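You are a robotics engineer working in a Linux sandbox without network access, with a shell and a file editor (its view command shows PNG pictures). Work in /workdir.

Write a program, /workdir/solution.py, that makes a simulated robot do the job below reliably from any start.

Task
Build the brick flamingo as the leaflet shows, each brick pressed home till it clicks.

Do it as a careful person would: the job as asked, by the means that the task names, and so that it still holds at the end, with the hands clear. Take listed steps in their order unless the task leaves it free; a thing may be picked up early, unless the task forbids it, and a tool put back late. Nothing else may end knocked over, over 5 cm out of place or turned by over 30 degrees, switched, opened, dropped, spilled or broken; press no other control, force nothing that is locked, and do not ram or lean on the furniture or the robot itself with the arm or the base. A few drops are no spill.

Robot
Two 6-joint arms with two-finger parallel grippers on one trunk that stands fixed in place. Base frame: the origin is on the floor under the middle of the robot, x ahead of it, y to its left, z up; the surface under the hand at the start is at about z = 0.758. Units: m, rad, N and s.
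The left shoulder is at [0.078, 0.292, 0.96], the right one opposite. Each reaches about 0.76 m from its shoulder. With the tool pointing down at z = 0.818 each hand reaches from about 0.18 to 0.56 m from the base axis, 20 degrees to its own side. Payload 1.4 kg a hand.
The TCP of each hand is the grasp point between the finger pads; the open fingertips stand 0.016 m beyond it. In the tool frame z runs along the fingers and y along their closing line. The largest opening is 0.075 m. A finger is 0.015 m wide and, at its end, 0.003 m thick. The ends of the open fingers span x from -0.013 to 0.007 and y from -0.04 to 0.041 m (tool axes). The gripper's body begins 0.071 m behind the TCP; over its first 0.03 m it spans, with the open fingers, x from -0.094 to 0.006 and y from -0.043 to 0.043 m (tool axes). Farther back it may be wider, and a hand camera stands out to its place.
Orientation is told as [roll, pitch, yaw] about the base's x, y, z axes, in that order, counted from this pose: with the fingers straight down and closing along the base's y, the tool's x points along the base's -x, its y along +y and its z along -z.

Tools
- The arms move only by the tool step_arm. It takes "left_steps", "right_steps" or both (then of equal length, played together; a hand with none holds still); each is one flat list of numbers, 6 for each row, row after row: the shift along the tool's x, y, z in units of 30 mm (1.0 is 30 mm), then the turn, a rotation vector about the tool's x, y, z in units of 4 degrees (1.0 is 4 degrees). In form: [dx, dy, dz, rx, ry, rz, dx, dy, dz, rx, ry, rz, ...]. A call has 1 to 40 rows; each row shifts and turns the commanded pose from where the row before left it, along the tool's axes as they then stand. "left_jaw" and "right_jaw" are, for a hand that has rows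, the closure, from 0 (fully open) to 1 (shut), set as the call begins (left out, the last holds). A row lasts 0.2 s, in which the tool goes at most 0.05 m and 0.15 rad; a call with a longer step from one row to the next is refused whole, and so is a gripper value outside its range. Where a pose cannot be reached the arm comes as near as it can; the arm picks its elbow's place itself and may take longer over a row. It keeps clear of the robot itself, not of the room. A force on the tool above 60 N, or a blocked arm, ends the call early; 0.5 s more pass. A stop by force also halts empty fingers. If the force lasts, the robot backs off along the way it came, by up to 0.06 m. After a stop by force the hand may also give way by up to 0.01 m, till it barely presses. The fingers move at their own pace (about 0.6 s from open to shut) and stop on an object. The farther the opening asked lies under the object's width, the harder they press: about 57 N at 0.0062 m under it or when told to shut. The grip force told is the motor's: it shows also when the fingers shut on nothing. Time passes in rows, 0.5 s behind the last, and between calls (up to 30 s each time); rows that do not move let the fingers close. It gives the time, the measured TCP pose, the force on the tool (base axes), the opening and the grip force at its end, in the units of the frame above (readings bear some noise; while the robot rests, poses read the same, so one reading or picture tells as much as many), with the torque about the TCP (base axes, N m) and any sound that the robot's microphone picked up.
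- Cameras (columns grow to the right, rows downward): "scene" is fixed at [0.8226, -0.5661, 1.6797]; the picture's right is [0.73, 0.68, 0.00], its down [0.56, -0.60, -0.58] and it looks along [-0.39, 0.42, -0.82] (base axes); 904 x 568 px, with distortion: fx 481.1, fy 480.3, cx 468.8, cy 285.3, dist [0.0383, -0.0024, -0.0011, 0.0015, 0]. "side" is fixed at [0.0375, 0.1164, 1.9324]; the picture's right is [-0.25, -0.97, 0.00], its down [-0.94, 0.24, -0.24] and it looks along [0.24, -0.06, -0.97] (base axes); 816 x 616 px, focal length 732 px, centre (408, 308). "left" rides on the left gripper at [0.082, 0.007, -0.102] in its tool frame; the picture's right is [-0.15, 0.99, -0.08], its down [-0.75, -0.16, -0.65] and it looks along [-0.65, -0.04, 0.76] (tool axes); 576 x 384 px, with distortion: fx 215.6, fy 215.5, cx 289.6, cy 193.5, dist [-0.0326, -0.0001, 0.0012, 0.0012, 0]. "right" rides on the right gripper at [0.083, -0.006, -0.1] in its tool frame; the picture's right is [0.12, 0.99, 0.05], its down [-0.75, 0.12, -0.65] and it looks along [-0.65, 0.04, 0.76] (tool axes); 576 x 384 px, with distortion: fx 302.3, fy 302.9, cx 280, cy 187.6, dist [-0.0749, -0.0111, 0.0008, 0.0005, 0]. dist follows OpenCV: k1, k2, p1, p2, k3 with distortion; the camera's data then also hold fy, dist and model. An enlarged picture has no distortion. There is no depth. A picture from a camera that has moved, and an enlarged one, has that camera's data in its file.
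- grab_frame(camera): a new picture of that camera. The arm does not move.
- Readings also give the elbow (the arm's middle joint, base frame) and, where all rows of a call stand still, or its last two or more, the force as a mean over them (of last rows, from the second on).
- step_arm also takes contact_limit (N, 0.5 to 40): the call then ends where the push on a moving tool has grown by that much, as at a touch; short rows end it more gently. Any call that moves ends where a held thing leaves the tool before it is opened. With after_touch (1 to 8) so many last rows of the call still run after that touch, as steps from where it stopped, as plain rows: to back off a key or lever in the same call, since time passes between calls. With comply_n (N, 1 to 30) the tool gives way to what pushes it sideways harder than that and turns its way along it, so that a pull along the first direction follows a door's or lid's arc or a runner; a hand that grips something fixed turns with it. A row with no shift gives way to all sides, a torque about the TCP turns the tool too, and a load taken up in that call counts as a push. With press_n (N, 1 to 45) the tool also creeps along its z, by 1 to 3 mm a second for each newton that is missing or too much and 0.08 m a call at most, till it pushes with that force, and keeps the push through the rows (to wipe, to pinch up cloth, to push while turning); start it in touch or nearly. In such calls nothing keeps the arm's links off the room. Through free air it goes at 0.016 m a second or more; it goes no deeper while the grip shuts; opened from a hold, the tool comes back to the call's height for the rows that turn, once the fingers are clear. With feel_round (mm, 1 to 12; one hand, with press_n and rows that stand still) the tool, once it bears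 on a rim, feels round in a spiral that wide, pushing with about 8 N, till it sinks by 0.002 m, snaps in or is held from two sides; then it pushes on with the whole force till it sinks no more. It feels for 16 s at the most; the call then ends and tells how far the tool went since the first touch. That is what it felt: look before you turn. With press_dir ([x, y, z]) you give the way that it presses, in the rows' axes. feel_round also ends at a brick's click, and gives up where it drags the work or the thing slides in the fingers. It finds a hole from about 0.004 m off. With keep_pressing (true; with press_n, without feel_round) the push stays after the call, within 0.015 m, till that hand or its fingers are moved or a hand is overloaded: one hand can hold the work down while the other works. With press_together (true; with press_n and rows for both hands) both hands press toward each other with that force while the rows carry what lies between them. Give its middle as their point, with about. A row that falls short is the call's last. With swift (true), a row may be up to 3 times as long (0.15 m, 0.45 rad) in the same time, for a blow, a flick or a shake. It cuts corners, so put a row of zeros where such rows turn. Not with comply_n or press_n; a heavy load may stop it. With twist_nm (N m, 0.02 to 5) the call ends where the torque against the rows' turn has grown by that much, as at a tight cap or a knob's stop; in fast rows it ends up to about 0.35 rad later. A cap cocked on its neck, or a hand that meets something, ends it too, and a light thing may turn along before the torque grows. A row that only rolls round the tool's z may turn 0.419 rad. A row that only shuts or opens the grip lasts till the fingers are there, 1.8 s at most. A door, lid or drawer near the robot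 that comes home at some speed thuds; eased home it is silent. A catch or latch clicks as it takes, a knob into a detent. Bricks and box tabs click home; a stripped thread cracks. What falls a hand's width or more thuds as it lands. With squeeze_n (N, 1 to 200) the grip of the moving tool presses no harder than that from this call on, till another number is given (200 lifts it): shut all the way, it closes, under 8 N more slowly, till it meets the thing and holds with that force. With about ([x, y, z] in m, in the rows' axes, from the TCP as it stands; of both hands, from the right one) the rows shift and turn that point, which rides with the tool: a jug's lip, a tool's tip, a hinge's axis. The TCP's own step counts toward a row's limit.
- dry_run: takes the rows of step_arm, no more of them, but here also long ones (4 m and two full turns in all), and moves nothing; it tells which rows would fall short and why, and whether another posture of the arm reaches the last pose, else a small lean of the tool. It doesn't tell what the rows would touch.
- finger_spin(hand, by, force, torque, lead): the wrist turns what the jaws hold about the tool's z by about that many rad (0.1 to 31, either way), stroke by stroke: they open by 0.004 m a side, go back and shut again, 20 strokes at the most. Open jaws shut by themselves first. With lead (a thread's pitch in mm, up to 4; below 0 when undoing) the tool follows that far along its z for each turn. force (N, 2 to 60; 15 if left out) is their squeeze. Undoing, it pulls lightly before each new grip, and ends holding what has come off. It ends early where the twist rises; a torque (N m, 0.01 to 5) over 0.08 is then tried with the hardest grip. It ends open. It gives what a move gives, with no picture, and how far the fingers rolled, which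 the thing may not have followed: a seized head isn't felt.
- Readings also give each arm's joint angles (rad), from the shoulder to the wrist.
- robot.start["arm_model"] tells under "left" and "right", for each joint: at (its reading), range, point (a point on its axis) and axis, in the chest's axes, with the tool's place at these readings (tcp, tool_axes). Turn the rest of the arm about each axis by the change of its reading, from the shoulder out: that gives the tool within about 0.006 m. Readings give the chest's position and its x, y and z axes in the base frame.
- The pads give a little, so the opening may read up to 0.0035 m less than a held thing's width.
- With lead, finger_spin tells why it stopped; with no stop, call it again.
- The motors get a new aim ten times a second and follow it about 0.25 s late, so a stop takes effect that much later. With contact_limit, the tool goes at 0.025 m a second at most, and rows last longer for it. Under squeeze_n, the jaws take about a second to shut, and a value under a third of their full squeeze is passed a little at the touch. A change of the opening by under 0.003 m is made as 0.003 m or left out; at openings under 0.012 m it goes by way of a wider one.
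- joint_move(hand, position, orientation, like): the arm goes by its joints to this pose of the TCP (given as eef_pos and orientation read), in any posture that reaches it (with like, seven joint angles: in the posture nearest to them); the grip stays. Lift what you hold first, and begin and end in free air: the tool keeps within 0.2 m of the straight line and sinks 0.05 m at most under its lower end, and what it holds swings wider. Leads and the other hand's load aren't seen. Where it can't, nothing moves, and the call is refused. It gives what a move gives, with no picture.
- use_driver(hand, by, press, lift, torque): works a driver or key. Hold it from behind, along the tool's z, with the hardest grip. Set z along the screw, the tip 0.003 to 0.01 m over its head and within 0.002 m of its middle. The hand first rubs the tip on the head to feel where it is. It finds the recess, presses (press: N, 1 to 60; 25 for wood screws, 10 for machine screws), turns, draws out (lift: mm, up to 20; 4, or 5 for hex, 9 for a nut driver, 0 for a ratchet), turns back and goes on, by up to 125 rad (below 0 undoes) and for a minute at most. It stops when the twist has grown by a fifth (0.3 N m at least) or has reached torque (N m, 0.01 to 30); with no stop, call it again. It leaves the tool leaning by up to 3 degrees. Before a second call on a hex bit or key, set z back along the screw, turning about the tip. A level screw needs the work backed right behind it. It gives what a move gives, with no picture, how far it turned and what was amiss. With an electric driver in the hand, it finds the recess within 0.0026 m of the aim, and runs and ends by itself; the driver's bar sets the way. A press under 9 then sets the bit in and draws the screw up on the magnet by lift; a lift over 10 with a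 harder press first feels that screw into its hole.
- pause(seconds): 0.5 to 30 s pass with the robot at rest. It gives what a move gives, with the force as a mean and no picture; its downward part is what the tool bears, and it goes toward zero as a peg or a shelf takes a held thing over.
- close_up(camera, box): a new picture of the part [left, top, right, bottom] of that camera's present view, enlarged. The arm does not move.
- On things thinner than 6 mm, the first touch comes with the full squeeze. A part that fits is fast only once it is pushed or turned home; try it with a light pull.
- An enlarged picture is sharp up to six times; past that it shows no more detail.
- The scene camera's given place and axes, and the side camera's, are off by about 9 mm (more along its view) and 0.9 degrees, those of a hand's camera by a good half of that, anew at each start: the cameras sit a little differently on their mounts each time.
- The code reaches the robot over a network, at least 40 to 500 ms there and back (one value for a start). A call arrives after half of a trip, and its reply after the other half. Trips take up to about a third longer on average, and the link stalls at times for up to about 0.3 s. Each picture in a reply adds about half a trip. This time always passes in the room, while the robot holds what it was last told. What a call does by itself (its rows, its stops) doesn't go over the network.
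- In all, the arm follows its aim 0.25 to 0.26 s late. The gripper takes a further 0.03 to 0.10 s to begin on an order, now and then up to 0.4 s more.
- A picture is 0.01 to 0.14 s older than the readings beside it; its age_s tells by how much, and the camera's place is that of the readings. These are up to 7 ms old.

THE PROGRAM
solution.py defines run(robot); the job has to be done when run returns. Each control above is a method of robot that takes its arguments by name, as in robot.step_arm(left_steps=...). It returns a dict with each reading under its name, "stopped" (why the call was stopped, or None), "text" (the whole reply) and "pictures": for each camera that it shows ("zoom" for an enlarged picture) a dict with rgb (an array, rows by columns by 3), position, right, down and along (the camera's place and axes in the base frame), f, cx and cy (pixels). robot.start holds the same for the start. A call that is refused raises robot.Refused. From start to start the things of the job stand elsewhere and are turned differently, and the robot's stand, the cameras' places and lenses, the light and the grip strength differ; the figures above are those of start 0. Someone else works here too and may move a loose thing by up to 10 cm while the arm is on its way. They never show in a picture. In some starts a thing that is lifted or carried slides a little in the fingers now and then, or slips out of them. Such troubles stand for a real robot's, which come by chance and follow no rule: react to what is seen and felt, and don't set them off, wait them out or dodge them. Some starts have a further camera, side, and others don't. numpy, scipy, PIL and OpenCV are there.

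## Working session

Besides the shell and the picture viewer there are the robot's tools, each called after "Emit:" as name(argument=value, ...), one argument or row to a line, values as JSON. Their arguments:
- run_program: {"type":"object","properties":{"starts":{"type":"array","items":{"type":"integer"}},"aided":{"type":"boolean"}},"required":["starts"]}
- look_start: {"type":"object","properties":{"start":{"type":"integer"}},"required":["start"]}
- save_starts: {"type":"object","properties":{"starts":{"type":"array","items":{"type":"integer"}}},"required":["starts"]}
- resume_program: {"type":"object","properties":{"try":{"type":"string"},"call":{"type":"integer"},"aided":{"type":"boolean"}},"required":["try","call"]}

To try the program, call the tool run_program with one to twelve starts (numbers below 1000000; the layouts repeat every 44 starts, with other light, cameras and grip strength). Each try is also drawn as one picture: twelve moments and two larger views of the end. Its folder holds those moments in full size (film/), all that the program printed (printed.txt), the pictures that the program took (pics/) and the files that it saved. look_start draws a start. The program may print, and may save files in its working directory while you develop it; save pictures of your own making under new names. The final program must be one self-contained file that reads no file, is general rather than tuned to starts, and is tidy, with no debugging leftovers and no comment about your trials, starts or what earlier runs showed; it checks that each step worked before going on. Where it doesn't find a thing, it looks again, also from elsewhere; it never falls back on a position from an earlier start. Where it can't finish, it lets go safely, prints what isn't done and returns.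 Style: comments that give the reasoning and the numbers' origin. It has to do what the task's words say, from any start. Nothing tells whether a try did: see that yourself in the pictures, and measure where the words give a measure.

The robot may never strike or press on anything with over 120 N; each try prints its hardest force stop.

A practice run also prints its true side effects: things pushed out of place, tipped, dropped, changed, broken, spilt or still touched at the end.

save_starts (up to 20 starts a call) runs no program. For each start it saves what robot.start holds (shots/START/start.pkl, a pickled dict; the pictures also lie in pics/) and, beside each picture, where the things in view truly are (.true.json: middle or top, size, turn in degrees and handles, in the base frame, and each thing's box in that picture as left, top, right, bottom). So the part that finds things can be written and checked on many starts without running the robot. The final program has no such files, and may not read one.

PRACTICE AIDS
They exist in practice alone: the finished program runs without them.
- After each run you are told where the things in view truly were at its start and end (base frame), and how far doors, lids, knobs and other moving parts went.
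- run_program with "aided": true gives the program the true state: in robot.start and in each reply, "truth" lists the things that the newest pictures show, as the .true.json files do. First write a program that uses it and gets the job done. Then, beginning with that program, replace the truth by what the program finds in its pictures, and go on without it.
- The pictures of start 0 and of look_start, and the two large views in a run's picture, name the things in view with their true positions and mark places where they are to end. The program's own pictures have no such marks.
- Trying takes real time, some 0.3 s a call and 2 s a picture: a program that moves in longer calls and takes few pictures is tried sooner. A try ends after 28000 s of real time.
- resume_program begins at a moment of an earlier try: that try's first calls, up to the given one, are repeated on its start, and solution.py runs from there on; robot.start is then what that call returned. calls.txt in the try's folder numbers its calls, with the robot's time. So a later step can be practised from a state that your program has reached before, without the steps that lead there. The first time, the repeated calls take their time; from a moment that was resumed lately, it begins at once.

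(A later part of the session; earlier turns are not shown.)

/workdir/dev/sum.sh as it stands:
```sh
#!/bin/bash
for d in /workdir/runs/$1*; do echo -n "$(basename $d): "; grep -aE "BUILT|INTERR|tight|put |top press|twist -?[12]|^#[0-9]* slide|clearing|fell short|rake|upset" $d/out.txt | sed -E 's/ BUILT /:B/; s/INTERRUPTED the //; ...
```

Emit:
run_program(
  starts=[142,146,147,148,149,150,151,152,153,154,155,156],
)

```text
start 142: the program ran to its end; ended at 1421 s after 770 calls; force stops 0; side effects: none; picture: runs/042_start142/film.png
truly, at the start (base frame, m): light blue base plate middle [0.409, 0.158, 0.77], turned -65.0 degrees; light green two-by-two building plate middle [0.383, -0.164, 0.775], turned -164.0 degrees; orange round brick middle [0.459, 0.403, 0.781], turned 110.0 degrees; orange round brick middle [0.275, 0.237, 0.776], turned 165.0 degrees; orange round brick middle [0.45, 0.031, 0.776], turned -18.0 degrees; orange round brick middle [0.292, 0.174, 0.776], turned 150.0 degrees; pink two-by-six brick middle [0.196, 0.45, 0.776], turned -93.0 degrees; pink two-by-four brick middle [0.415, -0.339, 0.776], turned -16.0 degrees; white two-by-two sloped brick middle [0.42, 0.338, 0.781], turned -172.0 degrees; pink round brick middle [0.303, 0.589, 0.776], turned -168.0 degrees; red two-by-two sloped brick middle [0.54, 0.04, 0.776], turned 16.0 degrees; pink round brick middle [0.278, -0.026, 0.776], turned -68.0 degrees; pink two-by-three brick middle [0.335, -0.258, 0.776], turned -110.0 degrees; white one-by-two brick middle [0.38, 0.02, 0.776], turned -130.0 degrees; black two-by-two sloped brick middle [0.505, 0.152, 0.776], turned -67.0 degrees; pink two-by-two building plate middle [0.386, 0.415, 0.775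], turned 10.0 degrees
truly, at the end (base frame, m): light blue base plate middle [0.411, 0.15, 0.77], turned -64.0 degrees; light green two-by-two building plate middle [0.467, 0.106, 0.776], turned -64.0 degrees; orange round brick middle [0.397, 0.179, 0.802], turned 116.0 degrees; orange round brick middle [0.418, 0.136, 0.802], turned -154.0 degrees; orange round brick middle [0.397, 0.179, 0.783], turned 26.0 degrees; orange round brick middle [0.418, 0.136, 0.783], turned 116.0 degrees; pink two-by-six brick middle [0.411, 0.15, 0.821], turned 116.0 degrees; pink two-by-four brick middle [0.404, 0.165, 0.84], turned 116.0 degrees; white two-by-two sloped brick middle [0.424, 0.121, 0.84], turned -64.0 degrees; pink round brick middle [0.396, 0.179, 0.879], turned 26.0 degrees; red two-by-two sloped brick middle [0.41, 0.15, 0.86], turned -64.0 degrees; pink round brick middle [0.396, 0.179, 0.86], turned -154.0 degrees; pink two-by-three brick middle [0.393, 0.186, 0.898], turned -64.0 degrees; white one-by-two brick middle [0.4, 0.172, 0.917], turned -155.0 degrees; black two-by-two sloped brick middle [0.389, 0.193, 0.917], turned 116.0 degrees; pink two-by-two building plate middle [0.396, 0.179, 0.93], turned 26.0 degrees

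start 146: the program ran to its end; ended at 1213 s after 664 calls; force stops 0; side effects: none; picture: runs/042_start146/film.png
truly, at the start (base frame, m): light blue base plate middle [0.393, 0.085, 0.756], turned -96.0 degrees; light green two-by-two building plate middle [0.368, 0.397, 0.761], turned -83.0 degrees; orange round brick middle [0.243, 0.204, 0.762], turned -164.0 degrees; orange round brick middle [0.382, 0.331, 0.767], turned -145.0 degrees; orange round brick middle [0.453, -0.295, 0.77], turned 42.0 degrees; orange round brick middle [0.459, -0.013, 0.762], turned -20.0 degrees; pink two-by-six brick middle [0.46, 0.39, 0.767], turned -94.0 degrees; pink two-by-four brick middle [0.551, -0.149, 0.762], turned -87.0 degrees; white two-by-two sloped brick middle [0.308, 0.544, 0.762], turned 32.0 degrees; pink round brick middle [0.407, 0.221, 0.762], turned -91.0 degrees; red two-by-two sloped brick middle [0.295, -0.012, 0.762], turned -152.0 degrees; pink round brick middle [0.264, 0.082, 0.762], turned 116.0 degrees; pink two-by-three brick middle [0.317, -0.348, 0.762], turned -106.0 degrees; white one-by-two brick middle [0.202, 0.409, 0.762], turned 36.0 degrees; black two-by-two sloped brick middle [0.53, 0.477, 0.762], turned -34.0 degrees; pink two-by-two building plate middle [0.338, -0.126, 0.761], turned 111.0 degrees
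truly, at the end (base frame, m): light blue base plate middle [0.385, 0.077, 0.756], turned -96.0 degrees; light green two-by-two building plate middle [0.411, 0.011, 0.762], turned 84.0 degrees; orange round brick middle [0.388, 0.109, 0.768], turned 174.0 degrees; orange round brick middle [0.384, 0.062, 0.788], turned 174.0 degrees; orange round brick middle [0.388, 0.109, 0.788], turned -96.0 degrees; orange round brick middle [0.384, 0.062, 0.768], turned 174.0 degrees; pink two-by-six brick middle [0.385, 0.077, 0.807], turned 84.0 degrees; pink two-by-four brick middle [0.387, 0.093, 0.826], turned -96.0 degrees; white two-by-two sloped brick middle [0.382, 0.046, 0.826], turned -96.0 degrees; pink round brick middle [0.389, 0.109, 0.864], turned 174.0 degrees; red two-by-two sloped brick middle [0.386, 0.077, 0.845], turned -96.0 degrees; pink round brick middle [0.389, 0.109, 0.845], turned 84.0 degrees; pink two-by-three brick middle [0.39, 0.117, 0.884], turned 84.0 degrees; white one-by-two brick middle [0.388, 0.101, 0.903], turned 174.0 degrees; black two-by-two sloped brick middle [0.391, 0.125, 0.903], turned 84.0 degrees; pink two-by-two building plate middle [0.389, 0.109, 0.916], turned 174.0 degrees

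start 147: the program ran to its end; ended at 1856 s after 860 calls; force stops 0; side effects: none; picture: runs/042_start147/film.png
truly, at the start (base frame, m): light blue base plate middle [0.501, -0.11, 0.769], turned -100.0 degrees; light green two-by-two building plate middle [0.535, 0.18, 0.774], turned -172.0 degrees; orange round brick middle [0.38, 0.207, 0.776], turned 60.0 degrees; orange round brick middle [0.391, -0.137, 0.776], turned -123.0 degrees; orange round brick middle [0.329, -0.201, 0.776], turned -21.0 degrees; orange round brick middle [0.517, -0.513, 0.781], turned 155.0 degrees; pink two-by-six brick middle [0.601, 0.214, 0.781], turned -32.0 degrees; pink two-by-four brick middle [0.515, -0.369, 0.781], turned 36.0 degrees; white two-by-two sloped brick middle [0.423, 0.0, 0.776], turned 103.0 degrees; pink round brick middle [0.358, -0.025, 0.776], turned 16.0 degrees; red two-by-two sloped brick middle [0.294, -0.441, 0.776], turned -36.0 degrees; pink round brick middle [0.61, -0.562, 0.781], turned 84.0 degrees; pink two-by-three brick middle [0.472, -0.255, 0.776], turned -141.0 degrees; white one-by-two brick middle [0.365, 0.052, 0.776], turned -96.0 degrees; black two-by-two sloped brick middle [0.476, 0.229, 0.781], turned -149.0 degrees; pink two-by-two building plate middle [0.292, -0.379, 0.769], turned 175.0 degrees
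truly, at the end (base frame, m): light blue base plate middle [0.503, -0.111, 0.769], turned -100.0 degrees; light green two-by-two building plate middle [0.482, -0.043, 0.776], turned 170.0 degrees; orange round brick middle [0.497, -0.143, 0.801], turned -100.0 degrees; orange round brick middle [0.506, -0.096, 0.782], turned -100.0 degrees; orange round brick middle [0.497, -0.143, 0.782], turned -100.0 degrees; orange round brick middle [0.506, -0.096, 0.801], turned 170.0 degrees; pink two-by-six brick middle [0.503, -0.111, 0.821], turned -100.0 degrees; pink two-by-four brick middle [0.5, -0.127, 0.84], turned 80.0 degrees; white two-by-two sloped brick middle [0.508, -0.08, 0.84], turned 80.0 degrees; pink round brick middle [0.497, -0.143, 0.859], turned -10.0 degrees; red two-by-two sloped brick middle [0.503, -0.111, 0.859], turned 80.0 degrees; pink round brick middle [0.497, -0.143, 0.878], turned 170.0 degrees; pink two-by-three brick middle [0.496, -0.151, 0.898], turned -100.0 degrees; white one-by-two brick middle [0.498, -0.135, 0.917], turned 170.0 degrees; black two-by-two sloped brick middle [0.494, -0.159, 0.917], turned -100.0 degrees; pink two-by-two building plate middle [0.497, -0.143, 0.93], turned 80.0 degrees
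All bricks are on, but a joint may be loose: not every one was heard to click home.

start 148: the program ran to its end; ended at 1212 s after 717 calls; force stops 0; side effects: none; picture: runs/042_start148/film.png
truly, at the start (base frame, m): light blue base plate middle [0.567, 0.057, 0.763], turned -96.0 degrees; light green two-by-two building plate middle [0.411, -0.285, 0.768], turned 77.0 degrees; orange round brick middle [0.664, 0.48, 0.77], turned -147.0 degrees; orange round brick middle [0.484, 0.33, 0.775], turned -65.0 degrees; orange round brick middle [0.427, -0.033, 0.77], turned 161.0 degrees; orange round brick middle [0.412, 0.077, 0.77], turned 125.0 degrees; pink two-by-six brick middle [0.52, 0.395, 0.775], turned 22.0 degrees; pink two-by-four brick middle [0.614, -0.101, 0.77], turned 156.0 degrees; white two-by-two sloped brick middle [0.422, 0.148, 0.77], turned 18.0 degrees; pink round brick middle [0.483, 0.22, 0.775], turned 22.0 degrees; red two-by-two sloped brick middle [0.654, -0.297, 0.77], turned -106.0 degrees; pink round brick middle [0.367, -0.039, 0.77], turned 95.0 degrees; pink two-by-three brick middle [0.449, -0.162, 0.775], turned 176.0 degrees; white one-by-two brick middle [0.534, 0.218, 0.775], turned -18.0 degrees; black two-by-two sloped brick middle [0.407, 0.248, 0.77], turned -117.0 degrees; pink two-by-two building plate middle [0.548, 0.304, 0.768], turned -56.0 degrees
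truly, at the end (base frame, m): light blue base plate middle [0.467, 0.094, 0.763], turned -95.0 degrees; light green two-by-two building plate middle [0.493, 0.027, 0.77], turned 85.0 degrees; orange round brick middle [0.47, 0.126, 0.795], turned -95.0 degrees; orange round brick middle [0.465, 0.078, 0.795], turned 85.0 degrees; orange round brick middle [0.469, 0.126, 0.776], turned -5.0 degrees; orange round brick middle [0.465, 0.078, 0.776], turned 85.0 degrees; pink two-by-six brick middle [0.467, 0.094, 0.815], turned -95.0 degrees; pink two-by-four brick middle [0.469, 0.11, 0.834], turned -95.0 degrees; white two-by-two sloped brick middle [0.465, 0.062, 0.834], turned -95.0 degrees; pink round brick middle [0.471, 0.126, 0.853], turned 175.0 degrees; red two-by-two sloped brick middle [0.468, 0.094, 0.853], turned -95.0 degrees; pink round brick middle [0.471, 0.126, 0.872], turned 175.0 degrees; pink two-by-three brick middle [0.472, 0.134, 0.891], turned -95.0 degrees; white one-by-two brick middle [0.471, 0.118, 0.911], turned -5.0 degrees; black two-by-two sloped brick middle [0.474, 0.141, 0.911], turned 85.0 degrees; pink two-by-two building plate middle [0.473, 0.126, 0.924], turned -95.0 degrees

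start 149: the program ran to its end; ended at 1293 s after 775 calls; force stops 0; side effects: flamingo tray r was pushed out of place; pegboard was pushed out of place; picture: runs/042_start149/film.png
truly, at the start (base frame, m): light blue base plate middle [0.385, 0.043, 0.775], turned -63.0 degrees; light green two-by-two building plate middle [0.336, 0.287, 0.78], turned -105.0 degrees; orange round brick middle [0.188, 0.321, 0.781], turned 97.0 degrees; orange round brick middle [0.237, 0.173, 0.781], turned 2.0 degrees; orange round brick middle [0.296, -0.023, 0.781], turned 152.0 degrees; orange round brick middle [0.331, -0.117, 0.781], turned 75.0 degrees; pink two-by-six brick middle [0.581, 0.436, 0.781], turned -94.0 degrees; pink two-by-four brick middle [0.55, -0.068, 0.781], turned -12.0 degrees; white two-by-two sloped brick middle [0.271, 0.069, 0.781], turned 126.0 degrees; pink round brick middle [0.276, 0.52, 0.781], turned -178.0 degrees; red two-by-two sloped brick middle [0.459, -0.105, 0.781], turned 14.0 degrees; pink round brick middle [0.368, -0.399, 0.781], turned 100.0 degrees; pink two-by-three brick middle [0.524, 0.045, 0.781], turned 118.0 degrees; white one-by-two brick middle [0.343, 0.54, 0.781], turned 96.0 degrees; black two-by-two sloped brick middle [0.329, 0.22, 0.786], turned -123.0 degrees; pink two-by-two building plate middle [0.614, -0.43, 0.775], turned -107.0 degrees
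truly, at the end (base frame, m): light blue base plate middle [0.381, 0.044, 0.775], turned -63.0 degrees; light green two-by-two building plate middle [0.439, 0.001, 0.781], turned -63.0 degrees; orange round brick middle [0.367, 0.072, 0.807], turned -63.0 degrees; orange round brick middle [0.389, 0.029, 0.807], turned -153.0 degrees; orange round brick middle [0.389, 0.029, 0.788], turned 27.0 degrees; orange round brick middle [0.367, 0.072, 0.788], turned -63.0 degrees; pink two-by-six brick middle [0.381, 0.044, 0.826], turned 117.0 degrees; pink two-by-four brick middle [0.374, 0.058, 0.845], turned 117.0 degrees; white two-by-two sloped brick middle [0.396, 0.015, 0.845], turned -63.0 degrees; pink round brick middle [0.367, 0.072, 0.884], turned 27.0 degrees; red two-by-two sloped brick middle [0.382, 0.044, 0.864], turned -63.0 degrees; pink round brick middle [0.367, 0.072, 0.864], turned 27.0 degrees; pink two-by-three brick middle [0.363, 0.079, 0.903], turned 117.0 degrees; white one-by-two brick middle [0.371, 0.065, 0.922], turned 27.0 degrees; black two-by-two sloped brick middle [0.36, 0.087, 0.922], turned 117.0 degrees; pink two-by-two building plate middle [0.367, 0.072, 0.935], turned -63.0 degrees

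start 150: the program ran to its end; ended at 563 s after 357 calls; force stops 0; side effects: none; picture: runs/042_start150/film.png
truly, at the start (base frame, m): light blue base plate middle [0.512, 0.015, 0.763], turned -81.0 degrees; light green two-by-two building plate middle [0.433, 0.295, 0.768], turned -179.0 degrees; orange round brick middle [0.524, 0.162, 0.769], turned -148.0 degrees; orange round brick middle [0.383, 0.014, 0.769], turned 86.0 degrees; orange round brick middle [0.396, -0.053, 0.769], turned -17.0 degrees; orange round brick middle [0.646, -0.275, 0.774], turned 128.0 degrees; pink two-by-six brick middle [0.404, 0.374, 0.774], turned 35.0 degrees; pink two-by-four brick middle [0.478, -0.493, 0.769], turned -97.0 degrees; white two-by-two sloped brick middle [0.592, 0.411, 0.769], turned -50.0 degrees; pink round brick middle [0.295, 0.255, 0.769], turned -113.0 degrees; red two-by-two sloped brick middle [0.631, -0.042, 0.769], turned -146.0 degrees; pink round brick middle [0.591, -0.309, 0.774], turned -47.0 degrees; pink two-by-three brick middle [0.417, -0.299, 0.769], turned 146.0 degrees; white one-by-two brick middle [0.439, 0.135, 0.769], turned 31.0 degrees; black two-by-two sloped brick middle [0.353, 0.475, 0.769], turned 86.0 degrees; pink two-by-two building plate middle [0.401, -0.13, 0.763], turned 116.0 degrees
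truly, at the end (base frame, m): light blue base plate middle [0.554, 0.023, 0.763], turned 146.0 degrees; light green two-by-two building plate middle [0.484, 0.032, 0.769], turned -34.0 degrees; orange round brick middle [0.541, 0.032, 0.776], turned 146.0 degrees; orange round brick middle [0.614, 0.012, 0.775], turned -29.0 degrees; orange round brick middle [0.489, -0.049, 0.769], turned -13.0 degrees; orange round brick middle [0.349, 0.095, 0.769], turned -165.0 degrees; pink two-by-six brick middle [0.404, 0.374, 0.774], turned 35.0 degrees; pink two-by-four brick middle [0.478, -0.493, 0.769], turned -97.0 degrees; white two-by-two sloped brick middle [0.592, 0.411, 0.769], turned -50.0 degrees; pink round brick middle [0.295, 0.255, 0.769], turned -113.0 degrees; red two-by-two sloped brick middle [0.633, -0.043, 0.769], turned -143.0 degrees; pink round brick middle [0.591, -0.309, 0.774], turned -47.0 degrees; pink two-by-three brick middle [0.417, -0.299, 0.769], turned 146.0 degrees; white one-by-two brick middle [0.493, 0.258, 0.774], turned 31.0 degrees; black two-by-two sloped brick middle [0.353, 0.475, 0.769], turned 86.0 degrees; pink two-by-two building plate middle [0.401, -0.13, 0.763], turned 116.0 degrees
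Not finished, as the base plate was not found. Still to go on: orange round brick, orange round brick, orange round brick, pink 2x6 brick, white slope, pink 2x4 brick, pink round brick, red slope, pink round brick, pink 2x3 brick, white 1x2 brick, black slope, pink 2x2 plate.

start 151: the program ran to its end; ended at 1900 s after 1010 calls; force stops 0; side effects: none; picture: runs/042_start151/film.png
truly, at the start (base frame, m): light blue base plate middle [0.394, 0.082, 0.76], turned -82.0 degrees; light green two-by-two building plate middle [0.423, 0.359, 0.765], turned -151.0 degrees; orange round brick middle [0.284, 0.233, 0.767], turned 47.0 degrees; orange round brick middle [0.281, 0.435, 0.767], turned 14.0 degrees; orange round brick middle [0.329, -0.17, 0.772], turned 29.0 degrees; orange round brick middle [0.524, 0.152, 0.767], turned -145.0 degrees; pink two-by-six brick middle [0.436, 0.42, 0.772], turned 25.0 degrees; pink two-by-four brick middle [0.417, -0.309, 0.772], turned -173.0 degrees; white two-by-two sloped brick middle [0.296, 0.161, 0.767], turned 129.0 degrees; pink round brick middle [0.461, 0.535, 0.767], turned 160.0 degrees; red two-by-two sloped brick middle [0.245, -0.057, 0.767], turned 180.0 degrees; pink round brick middle [0.48, -0.072, 0.767], turned -107.0 degrees; pink two-by-three brick middle [0.299, -0.32, 0.772], turned -161.0 degrees; white one-by-two brick middle [0.496, 0.291, 0.772], turned 25.0 degrees; black two-by-two sloped brick middle [0.7, 0.321, 0.767], turned -176.0 degrees; pink two-by-two building plate middle [0.359, -0.077, 0.76], turned 68.0 degrees
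truly, at the end (base frame, m): light blue base plate middle [0.383, 0.036, 0.76], turned -90.0 degrees; light green two-by-two building plate middle [0.415, -0.028, 0.767], turned 180.0 degrees; orange round brick middle [0.383, 0.068, 0.773], turned 90.0 degrees; orange round brick middle [0.383, 0.068, 0.792], turned -90.0 degrees; orange round brick middle [0.383, 0.02, 0.792], turned 0.0 degrees; orange round brick middle [0.383, 0.02, 0.773], turned 180.0 degrees; pink two-by-six brick middle [0.383, 0.036, 0.811], turned -90.0 degrees; pink two-by-four brick middle [0.382, 0.052, 0.831], turned -90.0 degrees; white two-by-two sloped brick middle [0.382, 0.004, 0.831], turned -90.0 degrees; pink round brick middle [0.382, 0.068, 0.869], turned 90.0 degrees; red two-by-two sloped brick middle [0.382, 0.036, 0.85], turned -90.0 degrees; pink round brick middle [0.382, 0.068, 0.85], turned -90.0 degrees; pink two-by-three brick middle [0.382, 0.076, 0.888], turned -90.0 degrees; white one-by-two brick middle [0.382, 0.06, 0.907], turned 0.0 degrees; black two-by-two sloped brick middle [0.382, 0.084, 0.907], turned 90.0 degrees; pink two-by-two building plate middle [0.382, 0.068, 0.92], turned 90.0 degrees

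start 152: the program ran to its end; ended at 1357 s after 821 calls; force stops 0; side effects: none; picture: runs/042_start152/film.png
truly, at the start (base frame, m): light blue base plate middle [0.522, -0.004, 0.763], turned -87.0 degrees; light green two-by-two building plate middle [0.472, 0.313, 0.768], turned 26.0 degrees; orange round brick middle [0.342, 0.104, 0.77], turned 44.0 degrees; orange round brick middle [0.319, 0.245, 0.77], turned 44.0 degrees; orange round brick middle [0.428, -0.025, 0.77], turned 81.0 degrees; orange round brick middle [0.394, 0.052, 0.77], turned 23.0 degrees; pink two-by-six brick middle [0.536, 0.354, 0.775], turned 105.0 degrees; pink two-by-four brick middle [0.579, -0.354, 0.775], turned -44.0 degrees; white two-by-two sloped brick middle [0.394, 0.322, 0.775], turned -32.0 degrees; pink round brick middle [0.614, 0.12, 0.77], turned 14.0 degrees; red two-by-two sloped brick middle [0.653, -0.209, 0.775], turned -92.0 degrees; pink round brick middle [0.406, -0.129, 0.77], turned 144.0 degrees; pink two-by-three brick middle [0.653, -0.079, 0.77], turned -126.0 degrees; white one-by-two brick middle [0.46, -0.121, 0.77], turned -62.0 degrees; black two-by-two sloped brick middle [0.406, 0.513, 0.77], turned -22.0 degrees; pink two-by-two building plate middle [0.449, -0.324, 0.763], turned -112.0 degrees
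truly, at the end (base frame, m): light blue base plate middle [0.468, 0.077, 0.763], turned -83.0 degrees; light green two-by-two building plate middle [0.507, 0.017, 0.77], turned -83.0 degrees; orange round brick middle [0.469, 0.061, 0.795], turned 7.0 degrees; orange round brick middle [0.464, 0.109, 0.795], turned 7.0 degrees; orange round brick middle [0.464, 0.109, 0.776], turned -83.0 degrees; orange round brick middle [0.469, 0.061, 0.776], turned 7.0 degrees; pink two-by-six brick middle [0.467, 0.077, 0.814], turned -83.0 degrees; pink two-by-four brick middle [0.466, 0.093, 0.834], turned 97.0 degrees; white two-by-two sloped brick middle [0.471, 0.045, 0.834], turned -83.0 degrees; pink round brick middle [0.463, 0.109, 0.872], turned -83.0 degrees; red two-by-two sloped brick middle [0.467, 0.077, 0.853], turned -83.0 degrees; pink round brick middle [0.464, 0.109, 0.853], turned -173.0 degrees; pink two-by-three brick middle [0.462, 0.117, 0.891], turned 97.0 degrees; white one-by-two brick middle [0.464, 0.1, 0.911], turned -173.0 degrees; black two-by-two sloped brick middle [0.461, 0.124, 0.911], turned 97.0 degrees; pink two-by-two building plate middle [0.463, 0.108, 0.923], turned -83.0 degrees

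start 153: the program ran to its end; ended at 1976 s after 1157 calls; force stops 1, the hardest at 60 N; side effects: flamingo tray r was pushed out of place; picture: runs/042_start153/film.png
truly, at the start (base frame, m): light blue base plate middle [0.45, -0.126, 0.765], turned -104.0 degrees; light green two-by-two building plate middle [0.499, 0.193, 0.77], turned -153.0 degrees; orange round brick middle [0.473, 0.036, 0.772], turned 12.0 degrees; orange round brick middle [0.584, 0.112, 0.777], turned 92.0 degrees; orange round brick middle [0.332, -0.518, 0.772], turned -17.0 degrees; orange round brick middle [0.47, 0.113, 0.777], turned 176.0 degrees; pink two-by-six brick middle [0.589, 0.243, 0.777], turned -121.0 degrees; pink two-by-four brick middle [0.439, -0.298, 0.777], turned -54.0 degrees; white two-by-two sloped brick middle [0.327, -0.321, 0.777], turned -180.0 degrees; pink round brick middle [0.541, 0.369, 0.772], turned 150.0 degrees; red two-by-two sloped brick middle [0.213, -0.376, 0.772], turned 86.0 degrees; pink round brick middle [0.34, -0.12, 0.772], turned 167.0 degrees; pink two-by-three brick middle [0.404, -0.352, 0.777], turned 94.0 degrees; white one-by-two brick middle [0.376, 0.0, 0.772], turned 4.0 degrees; black two-by-two sloped brick middle [0.262, -0.118, 0.772], turned 117.0 degrees; pink two-by-two building plate middle [0.513, -0.355, 0.765], turned -21.0 degrees
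truly, at the end (base frame, m): light blue base plate middle [0.451, -0.138, 0.765], turned -99.0 degrees; light green two-by-two building plate middle [0.429, -0.07, 0.772], turned 171.0 degrees; orange round brick middle [0.454, -0.122, 0.778], turned 81.0 degrees; orange round brick middle [0.446, -0.17, 0.797], turned 171.0 degrees; orange round brick middle [0.446, -0.17, 0.778], turned 81.0 degrees; orange round brick middle [0.454, -0.122, 0.797], turned -99.0 degrees; pink two-by-six brick middle [0.451, -0.138, 0.817], turned -99.0 degrees; pink two-by-four brick middle [0.449, -0.154, 0.836], turned 81.0 degrees; white two-by-two sloped brick middle [0.456, -0.107, 0.836], turned 81.0 degrees; pink round brick middle [0.447, -0.17, 0.874], turned -99.0 degrees; red two-by-two sloped brick middle [0.451, -0.138, 0.855], turned 81.0 degrees; pink round brick middle [0.446, -0.17, 0.855], turned 171.0 degrees; pink two-by-three brick middle [0.445, -0.178, 0.894], turned 81.0 degrees; white one-by-two brick middle [0.448, -0.162, 0.913], turned -9.0 degrees; black two-by-two sloped brick middle [0.444, -0.186, 0.913], turned -99.0 degrees; pink two-by-two building plate middle [0.447, -0.17, 0.926], turned 171.0 degrees

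start 154: the program ran to its end; ended at 1307 s after 718 calls; force stops 0; side effects: none; picture: runs/042_start154/film.png
truly, at the start (base frame, m): light blue base plate middle [0.455, 0.116, 0.766], turned -67.0 degrees; light green two-by-two building plate middle [0.443, 0.399, 0.771], turned 159.0 degrees; orange round brick middle [0.338, 0.309, 0.78], turned 148.0 degrees; orange round brick middle [0.318, 0.176, 0.772], turned -13.0 degrees; orange round brick middle [0.417, -0.003, 0.772], turned -159.0 degrees; orange round brick middle [0.339, -0.015, 0.772], turned -88.0 degrees; pink two-by-six brick middle [0.486, 0.461, 0.777], turned 99.0 degrees; pink two-by-four brick middle [0.506, 0.008, 0.772], turned 24.0 degrees; white two-by-two sloped brick middle [0.415, 0.592, 0.772], turned 82.0 degrees; pink round brick middle [0.313, 0.487, 0.78], turned 149.0 degrees; red two-by-two sloped brick middle [0.595, -0.224, 0.777], turned 176.0 degrees; pink round brick middle [0.661, -0.332, 0.772], turned 78.0 degrees; pink two-by-three brick middle [0.381, 0.069, 0.772], turned -74.0 degrees; white one-by-two brick middle [0.549, 0.243, 0.772], turned -41.0 degrees; black two-by-two sloped brick middle [0.282, 0.374, 0.772], turned -16.0 degrees; pink two-by-two building plate middle [0.463, -0.128, 0.771], turned -153.0 degrees
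truly, at the end (base frame, m): light blue base plate middle [0.457, 0.118, 0.766], turned -68.0 degrees; light green two-by-two building plate middle [0.511, 0.071, 0.772], turned -158.0 degrees; orange round brick middle [0.445, 0.148, 0.798], turned 112.0 degrees; orange round brick middle [0.445, 0.148, 0.779], turned -68.0 degrees; orange round brick middle [0.463, 0.103, 0.779], turned 22.0 degrees; orange round brick middle [0.463, 0.103, 0.798], turned -68.0 degrees; pink two-by-six brick middle [0.457, 0.118, 0.817], turned -68.0 degrees; pink two-by-four brick middle [0.451, 0.133, 0.837], turned 112.0 degrees; white two-by-two sloped brick middle [0.469, 0.089, 0.837], turned -68.0 degrees; pink round brick middle [0.445, 0.148, 0.856], turned 112.0 degrees; red two-by-two sloped brick middle [0.457, 0.118, 0.856], turned -68.0 degrees; pink round brick middle [0.445, 0.148, 0.875], turned 22.0 degrees; pink two-by-three brick middle [0.442, 0.155, 0.894], turned -68.0 degrees; white one-by-two brick middle [0.448, 0.14, 0.913], turned 22.0 degrees; black two-by-two sloped brick middle [0.439, 0.163, 0.913], turned 112.0 degrees; pink two-by-two building plate middle [0.445, 0.148, 0.926], turned -68.0 degrees

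start 155: the program ran to its end; ended at 2836 s after 1967 calls; force stops 0; side effects: none; picture: runs/042_start155/film.png
truly, at the start (base frame, m): light blue base plate middle [0.473, 0.114, 0.763], turned -97.0 degrees; light green two-by-two building plate middle [0.437, 0.411, 0.768], turned -93.0 degrees; orange round brick middle [0.309, 0.281, 0.77], turned -114.0 degrees; orange round brick middle [0.465, 0.353, 0.775], turned 173.0 degrees; orange round brick middle [0.524, -0.268, 0.775], turned -77.0 degrees; orange round brick middle [0.307, -0.157, 0.77], turned -111.0 degrees; pink two-by-six brick middle [0.625, 0.414, 0.772], turned -105.0 degrees; pink two-by-four brick middle [0.639, -0.231, 0.77], turned 70.0 degrees; white two-by-two sloped brick middle [0.334, 0.11, 0.77], turned 160.0 degrees; pink round brick middle [0.569, 0.244, 0.77], turned -45.0 degrees; red two-by-two sloped brick middle [0.384, -0.271, 0.775], turned -90.0 degrees; pink round brick middle [0.512, -0.027, 0.77], turned 78.0 degrees; pink two-by-three brick middle [0.411, -0.013, 0.77], turned -25.0 degrees; white one-by-two brick middle [0.582, 0.105, 0.77], turned 67.0 degrees; black two-by-two sloped brick middle [0.567, 0.014, 0.77], turned 2.0 degrees; pink two-by-two building plate middle [0.512, -0.395, 0.763], turned 20.0 degrees
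truly, at the end (base frame, m): light blue base plate middle [0.461, 0.114, 0.763], turned -96.0 degrees; light green two-by-two building plate middle [0.486, 0.047, 0.77], turned 174.0 degrees; orange round brick middle [0.459, 0.098, 0.776], turned -6.0 degrees; orange round brick middle [0.464, 0.146, 0.795], turned -6.0 degrees; orange round brick middle [0.459, 0.098, 0.795], turned -96.0 degrees; orange round brick middle [0.464, 0.146, 0.776], turned -96.0 degrees; pink two-by-six brick middle [0.461, 0.114, 0.814], turned -96.0 degrees; pink two-by-four brick middle [0.463, 0.13, 0.834], turned -96.0 degrees; white two-by-two sloped brick middle [0.458, 0.082, 0.834], turned -96.0 degrees; pink round brick middle [0.464, 0.146, 0.872], turned 84.0 degrees; red two-by-two sloped brick middle [0.461, 0.114, 0.853], turned -96.0 degrees; pink round brick middle [0.464, 0.146, 0.853], turned 84.0 degrees; pink two-by-three brick middle [0.465, 0.153, 0.891], turned 84.0 degrees; white one-by-two brick middle [0.325, 0.152, 0.77], turned 93.0 degrees; black two-by-two sloped brick middle [0.567, 0.014, 0.77], turned 2.0 degrees; pink two-by-two building plate middle [0.512, -0.395, 0.763], turned 20.0 degrees
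Not finished, as no white 1x2 brick was found. Still to go on: white 1x2 brick, black slope, pink 2x2 plate.

start 156: the program ran to its end; ended at 1562 s after 789 calls; force stops 0; side effects: none; picture: runs/042_start156/film.png
truly, at the start (base frame, m): light blue base plate middle [0.479, -0.102, 0.758], turned -95.0 degrees; light green two-by-two building plate middle [0.514, 0.198, 0.763], turned 134.0 degrees; orange round brick middle [0.569, 0.357, 0.764], turned 82.0 degrees; orange round brick middle [0.371, 0.14, 0.764], turned 72.0 degrees; orange round brick middle [0.369, -0.154, 0.764], turned 171.0 degrees; orange round brick middle [0.371, -0.091, 0.764], turned -90.0 degrees; pink two-by-six brick middle [0.576, 0.183, 0.769], turned -93.0 degrees; pink two-by-four brick middle [0.383, -0.344, 0.769], turned 151.0 degrees; white two-by-two sloped brick middle [0.792, 0.186, 0.764], turned 57.0 degrees; pink round brick middle [0.566, -0.013, 0.764], turned -16.0 degrees; red two-by-two sloped brick middle [0.489, -0.312, 0.769], turned 123.0 degrees; pink round brick middle [0.284, -0.358, 0.764], turned 136.0 degrees; pink two-by-three brick middle [0.255, -0.556, 0.764], turned -101.0 degrees; white one-by-two brick middle [0.429, -0.21, 0.764], turned 172.0 degrees; black two-by-two sloped brick middle [0.364, 0.257, 0.764], turned -57.0 degrees; pink two-by-two building plate middle [0.312, -0.172, 0.758], turned -58.0 degrees
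truly, at the end (base frame, m): light blue base plate middle [0.481, -0.101, 0.758], turned -95.0 degrees; light green two-by-two building plate middle [0.454, -0.035, 0.764], turned 175.0 degrees; orange round brick middle [0.478, -0.133, 0.79], turned 175.0 degrees; orange round brick middle [0.482, -0.085, 0.79], turned 175.0 degrees; orange round brick middle [0.478, -0.133, 0.771], turned 175.0 degrees; orange round brick middle [0.482, -0.085, 0.771], turned 85.0 degrees; pink two-by-six brick middle [0.481, -0.101, 0.809], turned -95.0 degrees; pink two-by-four brick middle [0.48, -0.117, 0.828], turned 85.0 degrees; white two-by-two sloped brick middle [0.484, -0.069, 0.828], turned 85.0 degrees; pink round brick middle [0.479, -0.133, 0.867], turned -5.0 degrees; red two-by-two sloped brick middle [0.481, -0.101, 0.848], turned 85.0 degrees; pink round brick middle [0.478, -0.133, 0.848], turned 85.0 degrees; pink two-by-three brick middle [0.478, -0.141, 0.886], turned -95.0 degrees; white one-by-two brick middle [0.48, -0.125, 0.905], turned 175.0 degrees; black two-by-two sloped brick middle [0.478, -0.149, 0.905], turned -95.0 degrees; pink two-by-two building plate middle [0.479, -0.133, 0.918], turned -95.0 degrees
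```

```bash
cd /workdir && ls src dev bak && wc -l src/* && dev/sum.sh 042
```

```text
bak:
src_024
src_027
src_028
src_030
src_031
src_036
src_037
src_039
src_041
src_042

dev:
__pycache__
attaches.py
build.py
cal_data.py
col.py
colour_data.py
devtools.py
ed.py
exp.py
geomcal.py
heard.py
landings.py
lint.py
mapview.py
montage.py
near.pkl
near.py
pics.py
pops.py
presses.py
recog.py
refit.py
replay.py
rig.py
rk.pkl
shots.py
show.sh
st.py
sum.sh
tips.py
use.sh
viz.py

src:
__pycache__
a_geom.py
b_shapes.py
c_fit.py
d_find.py
e_arm.py
f_calib.py
g_bench.py
h_plan.py
header.txt
i_look.py
j_join.py
k_build.py
      0 src/__pycache__
    185 src/a_geom.py
    223 src/b_shapes.py
    201 src/c_fit.py
    223 src/d_find.py
    255 src/e_arm.py
     40 src/f_calib.py
    202 src/g_bench.py
    392 src/h_plan.py
      2 src/header.txt
    233 src/i_look.py
    186 src/j_join.py
    449 src/k_build.py
   2591 totalwc: src/__pycache__: Is a directory
```

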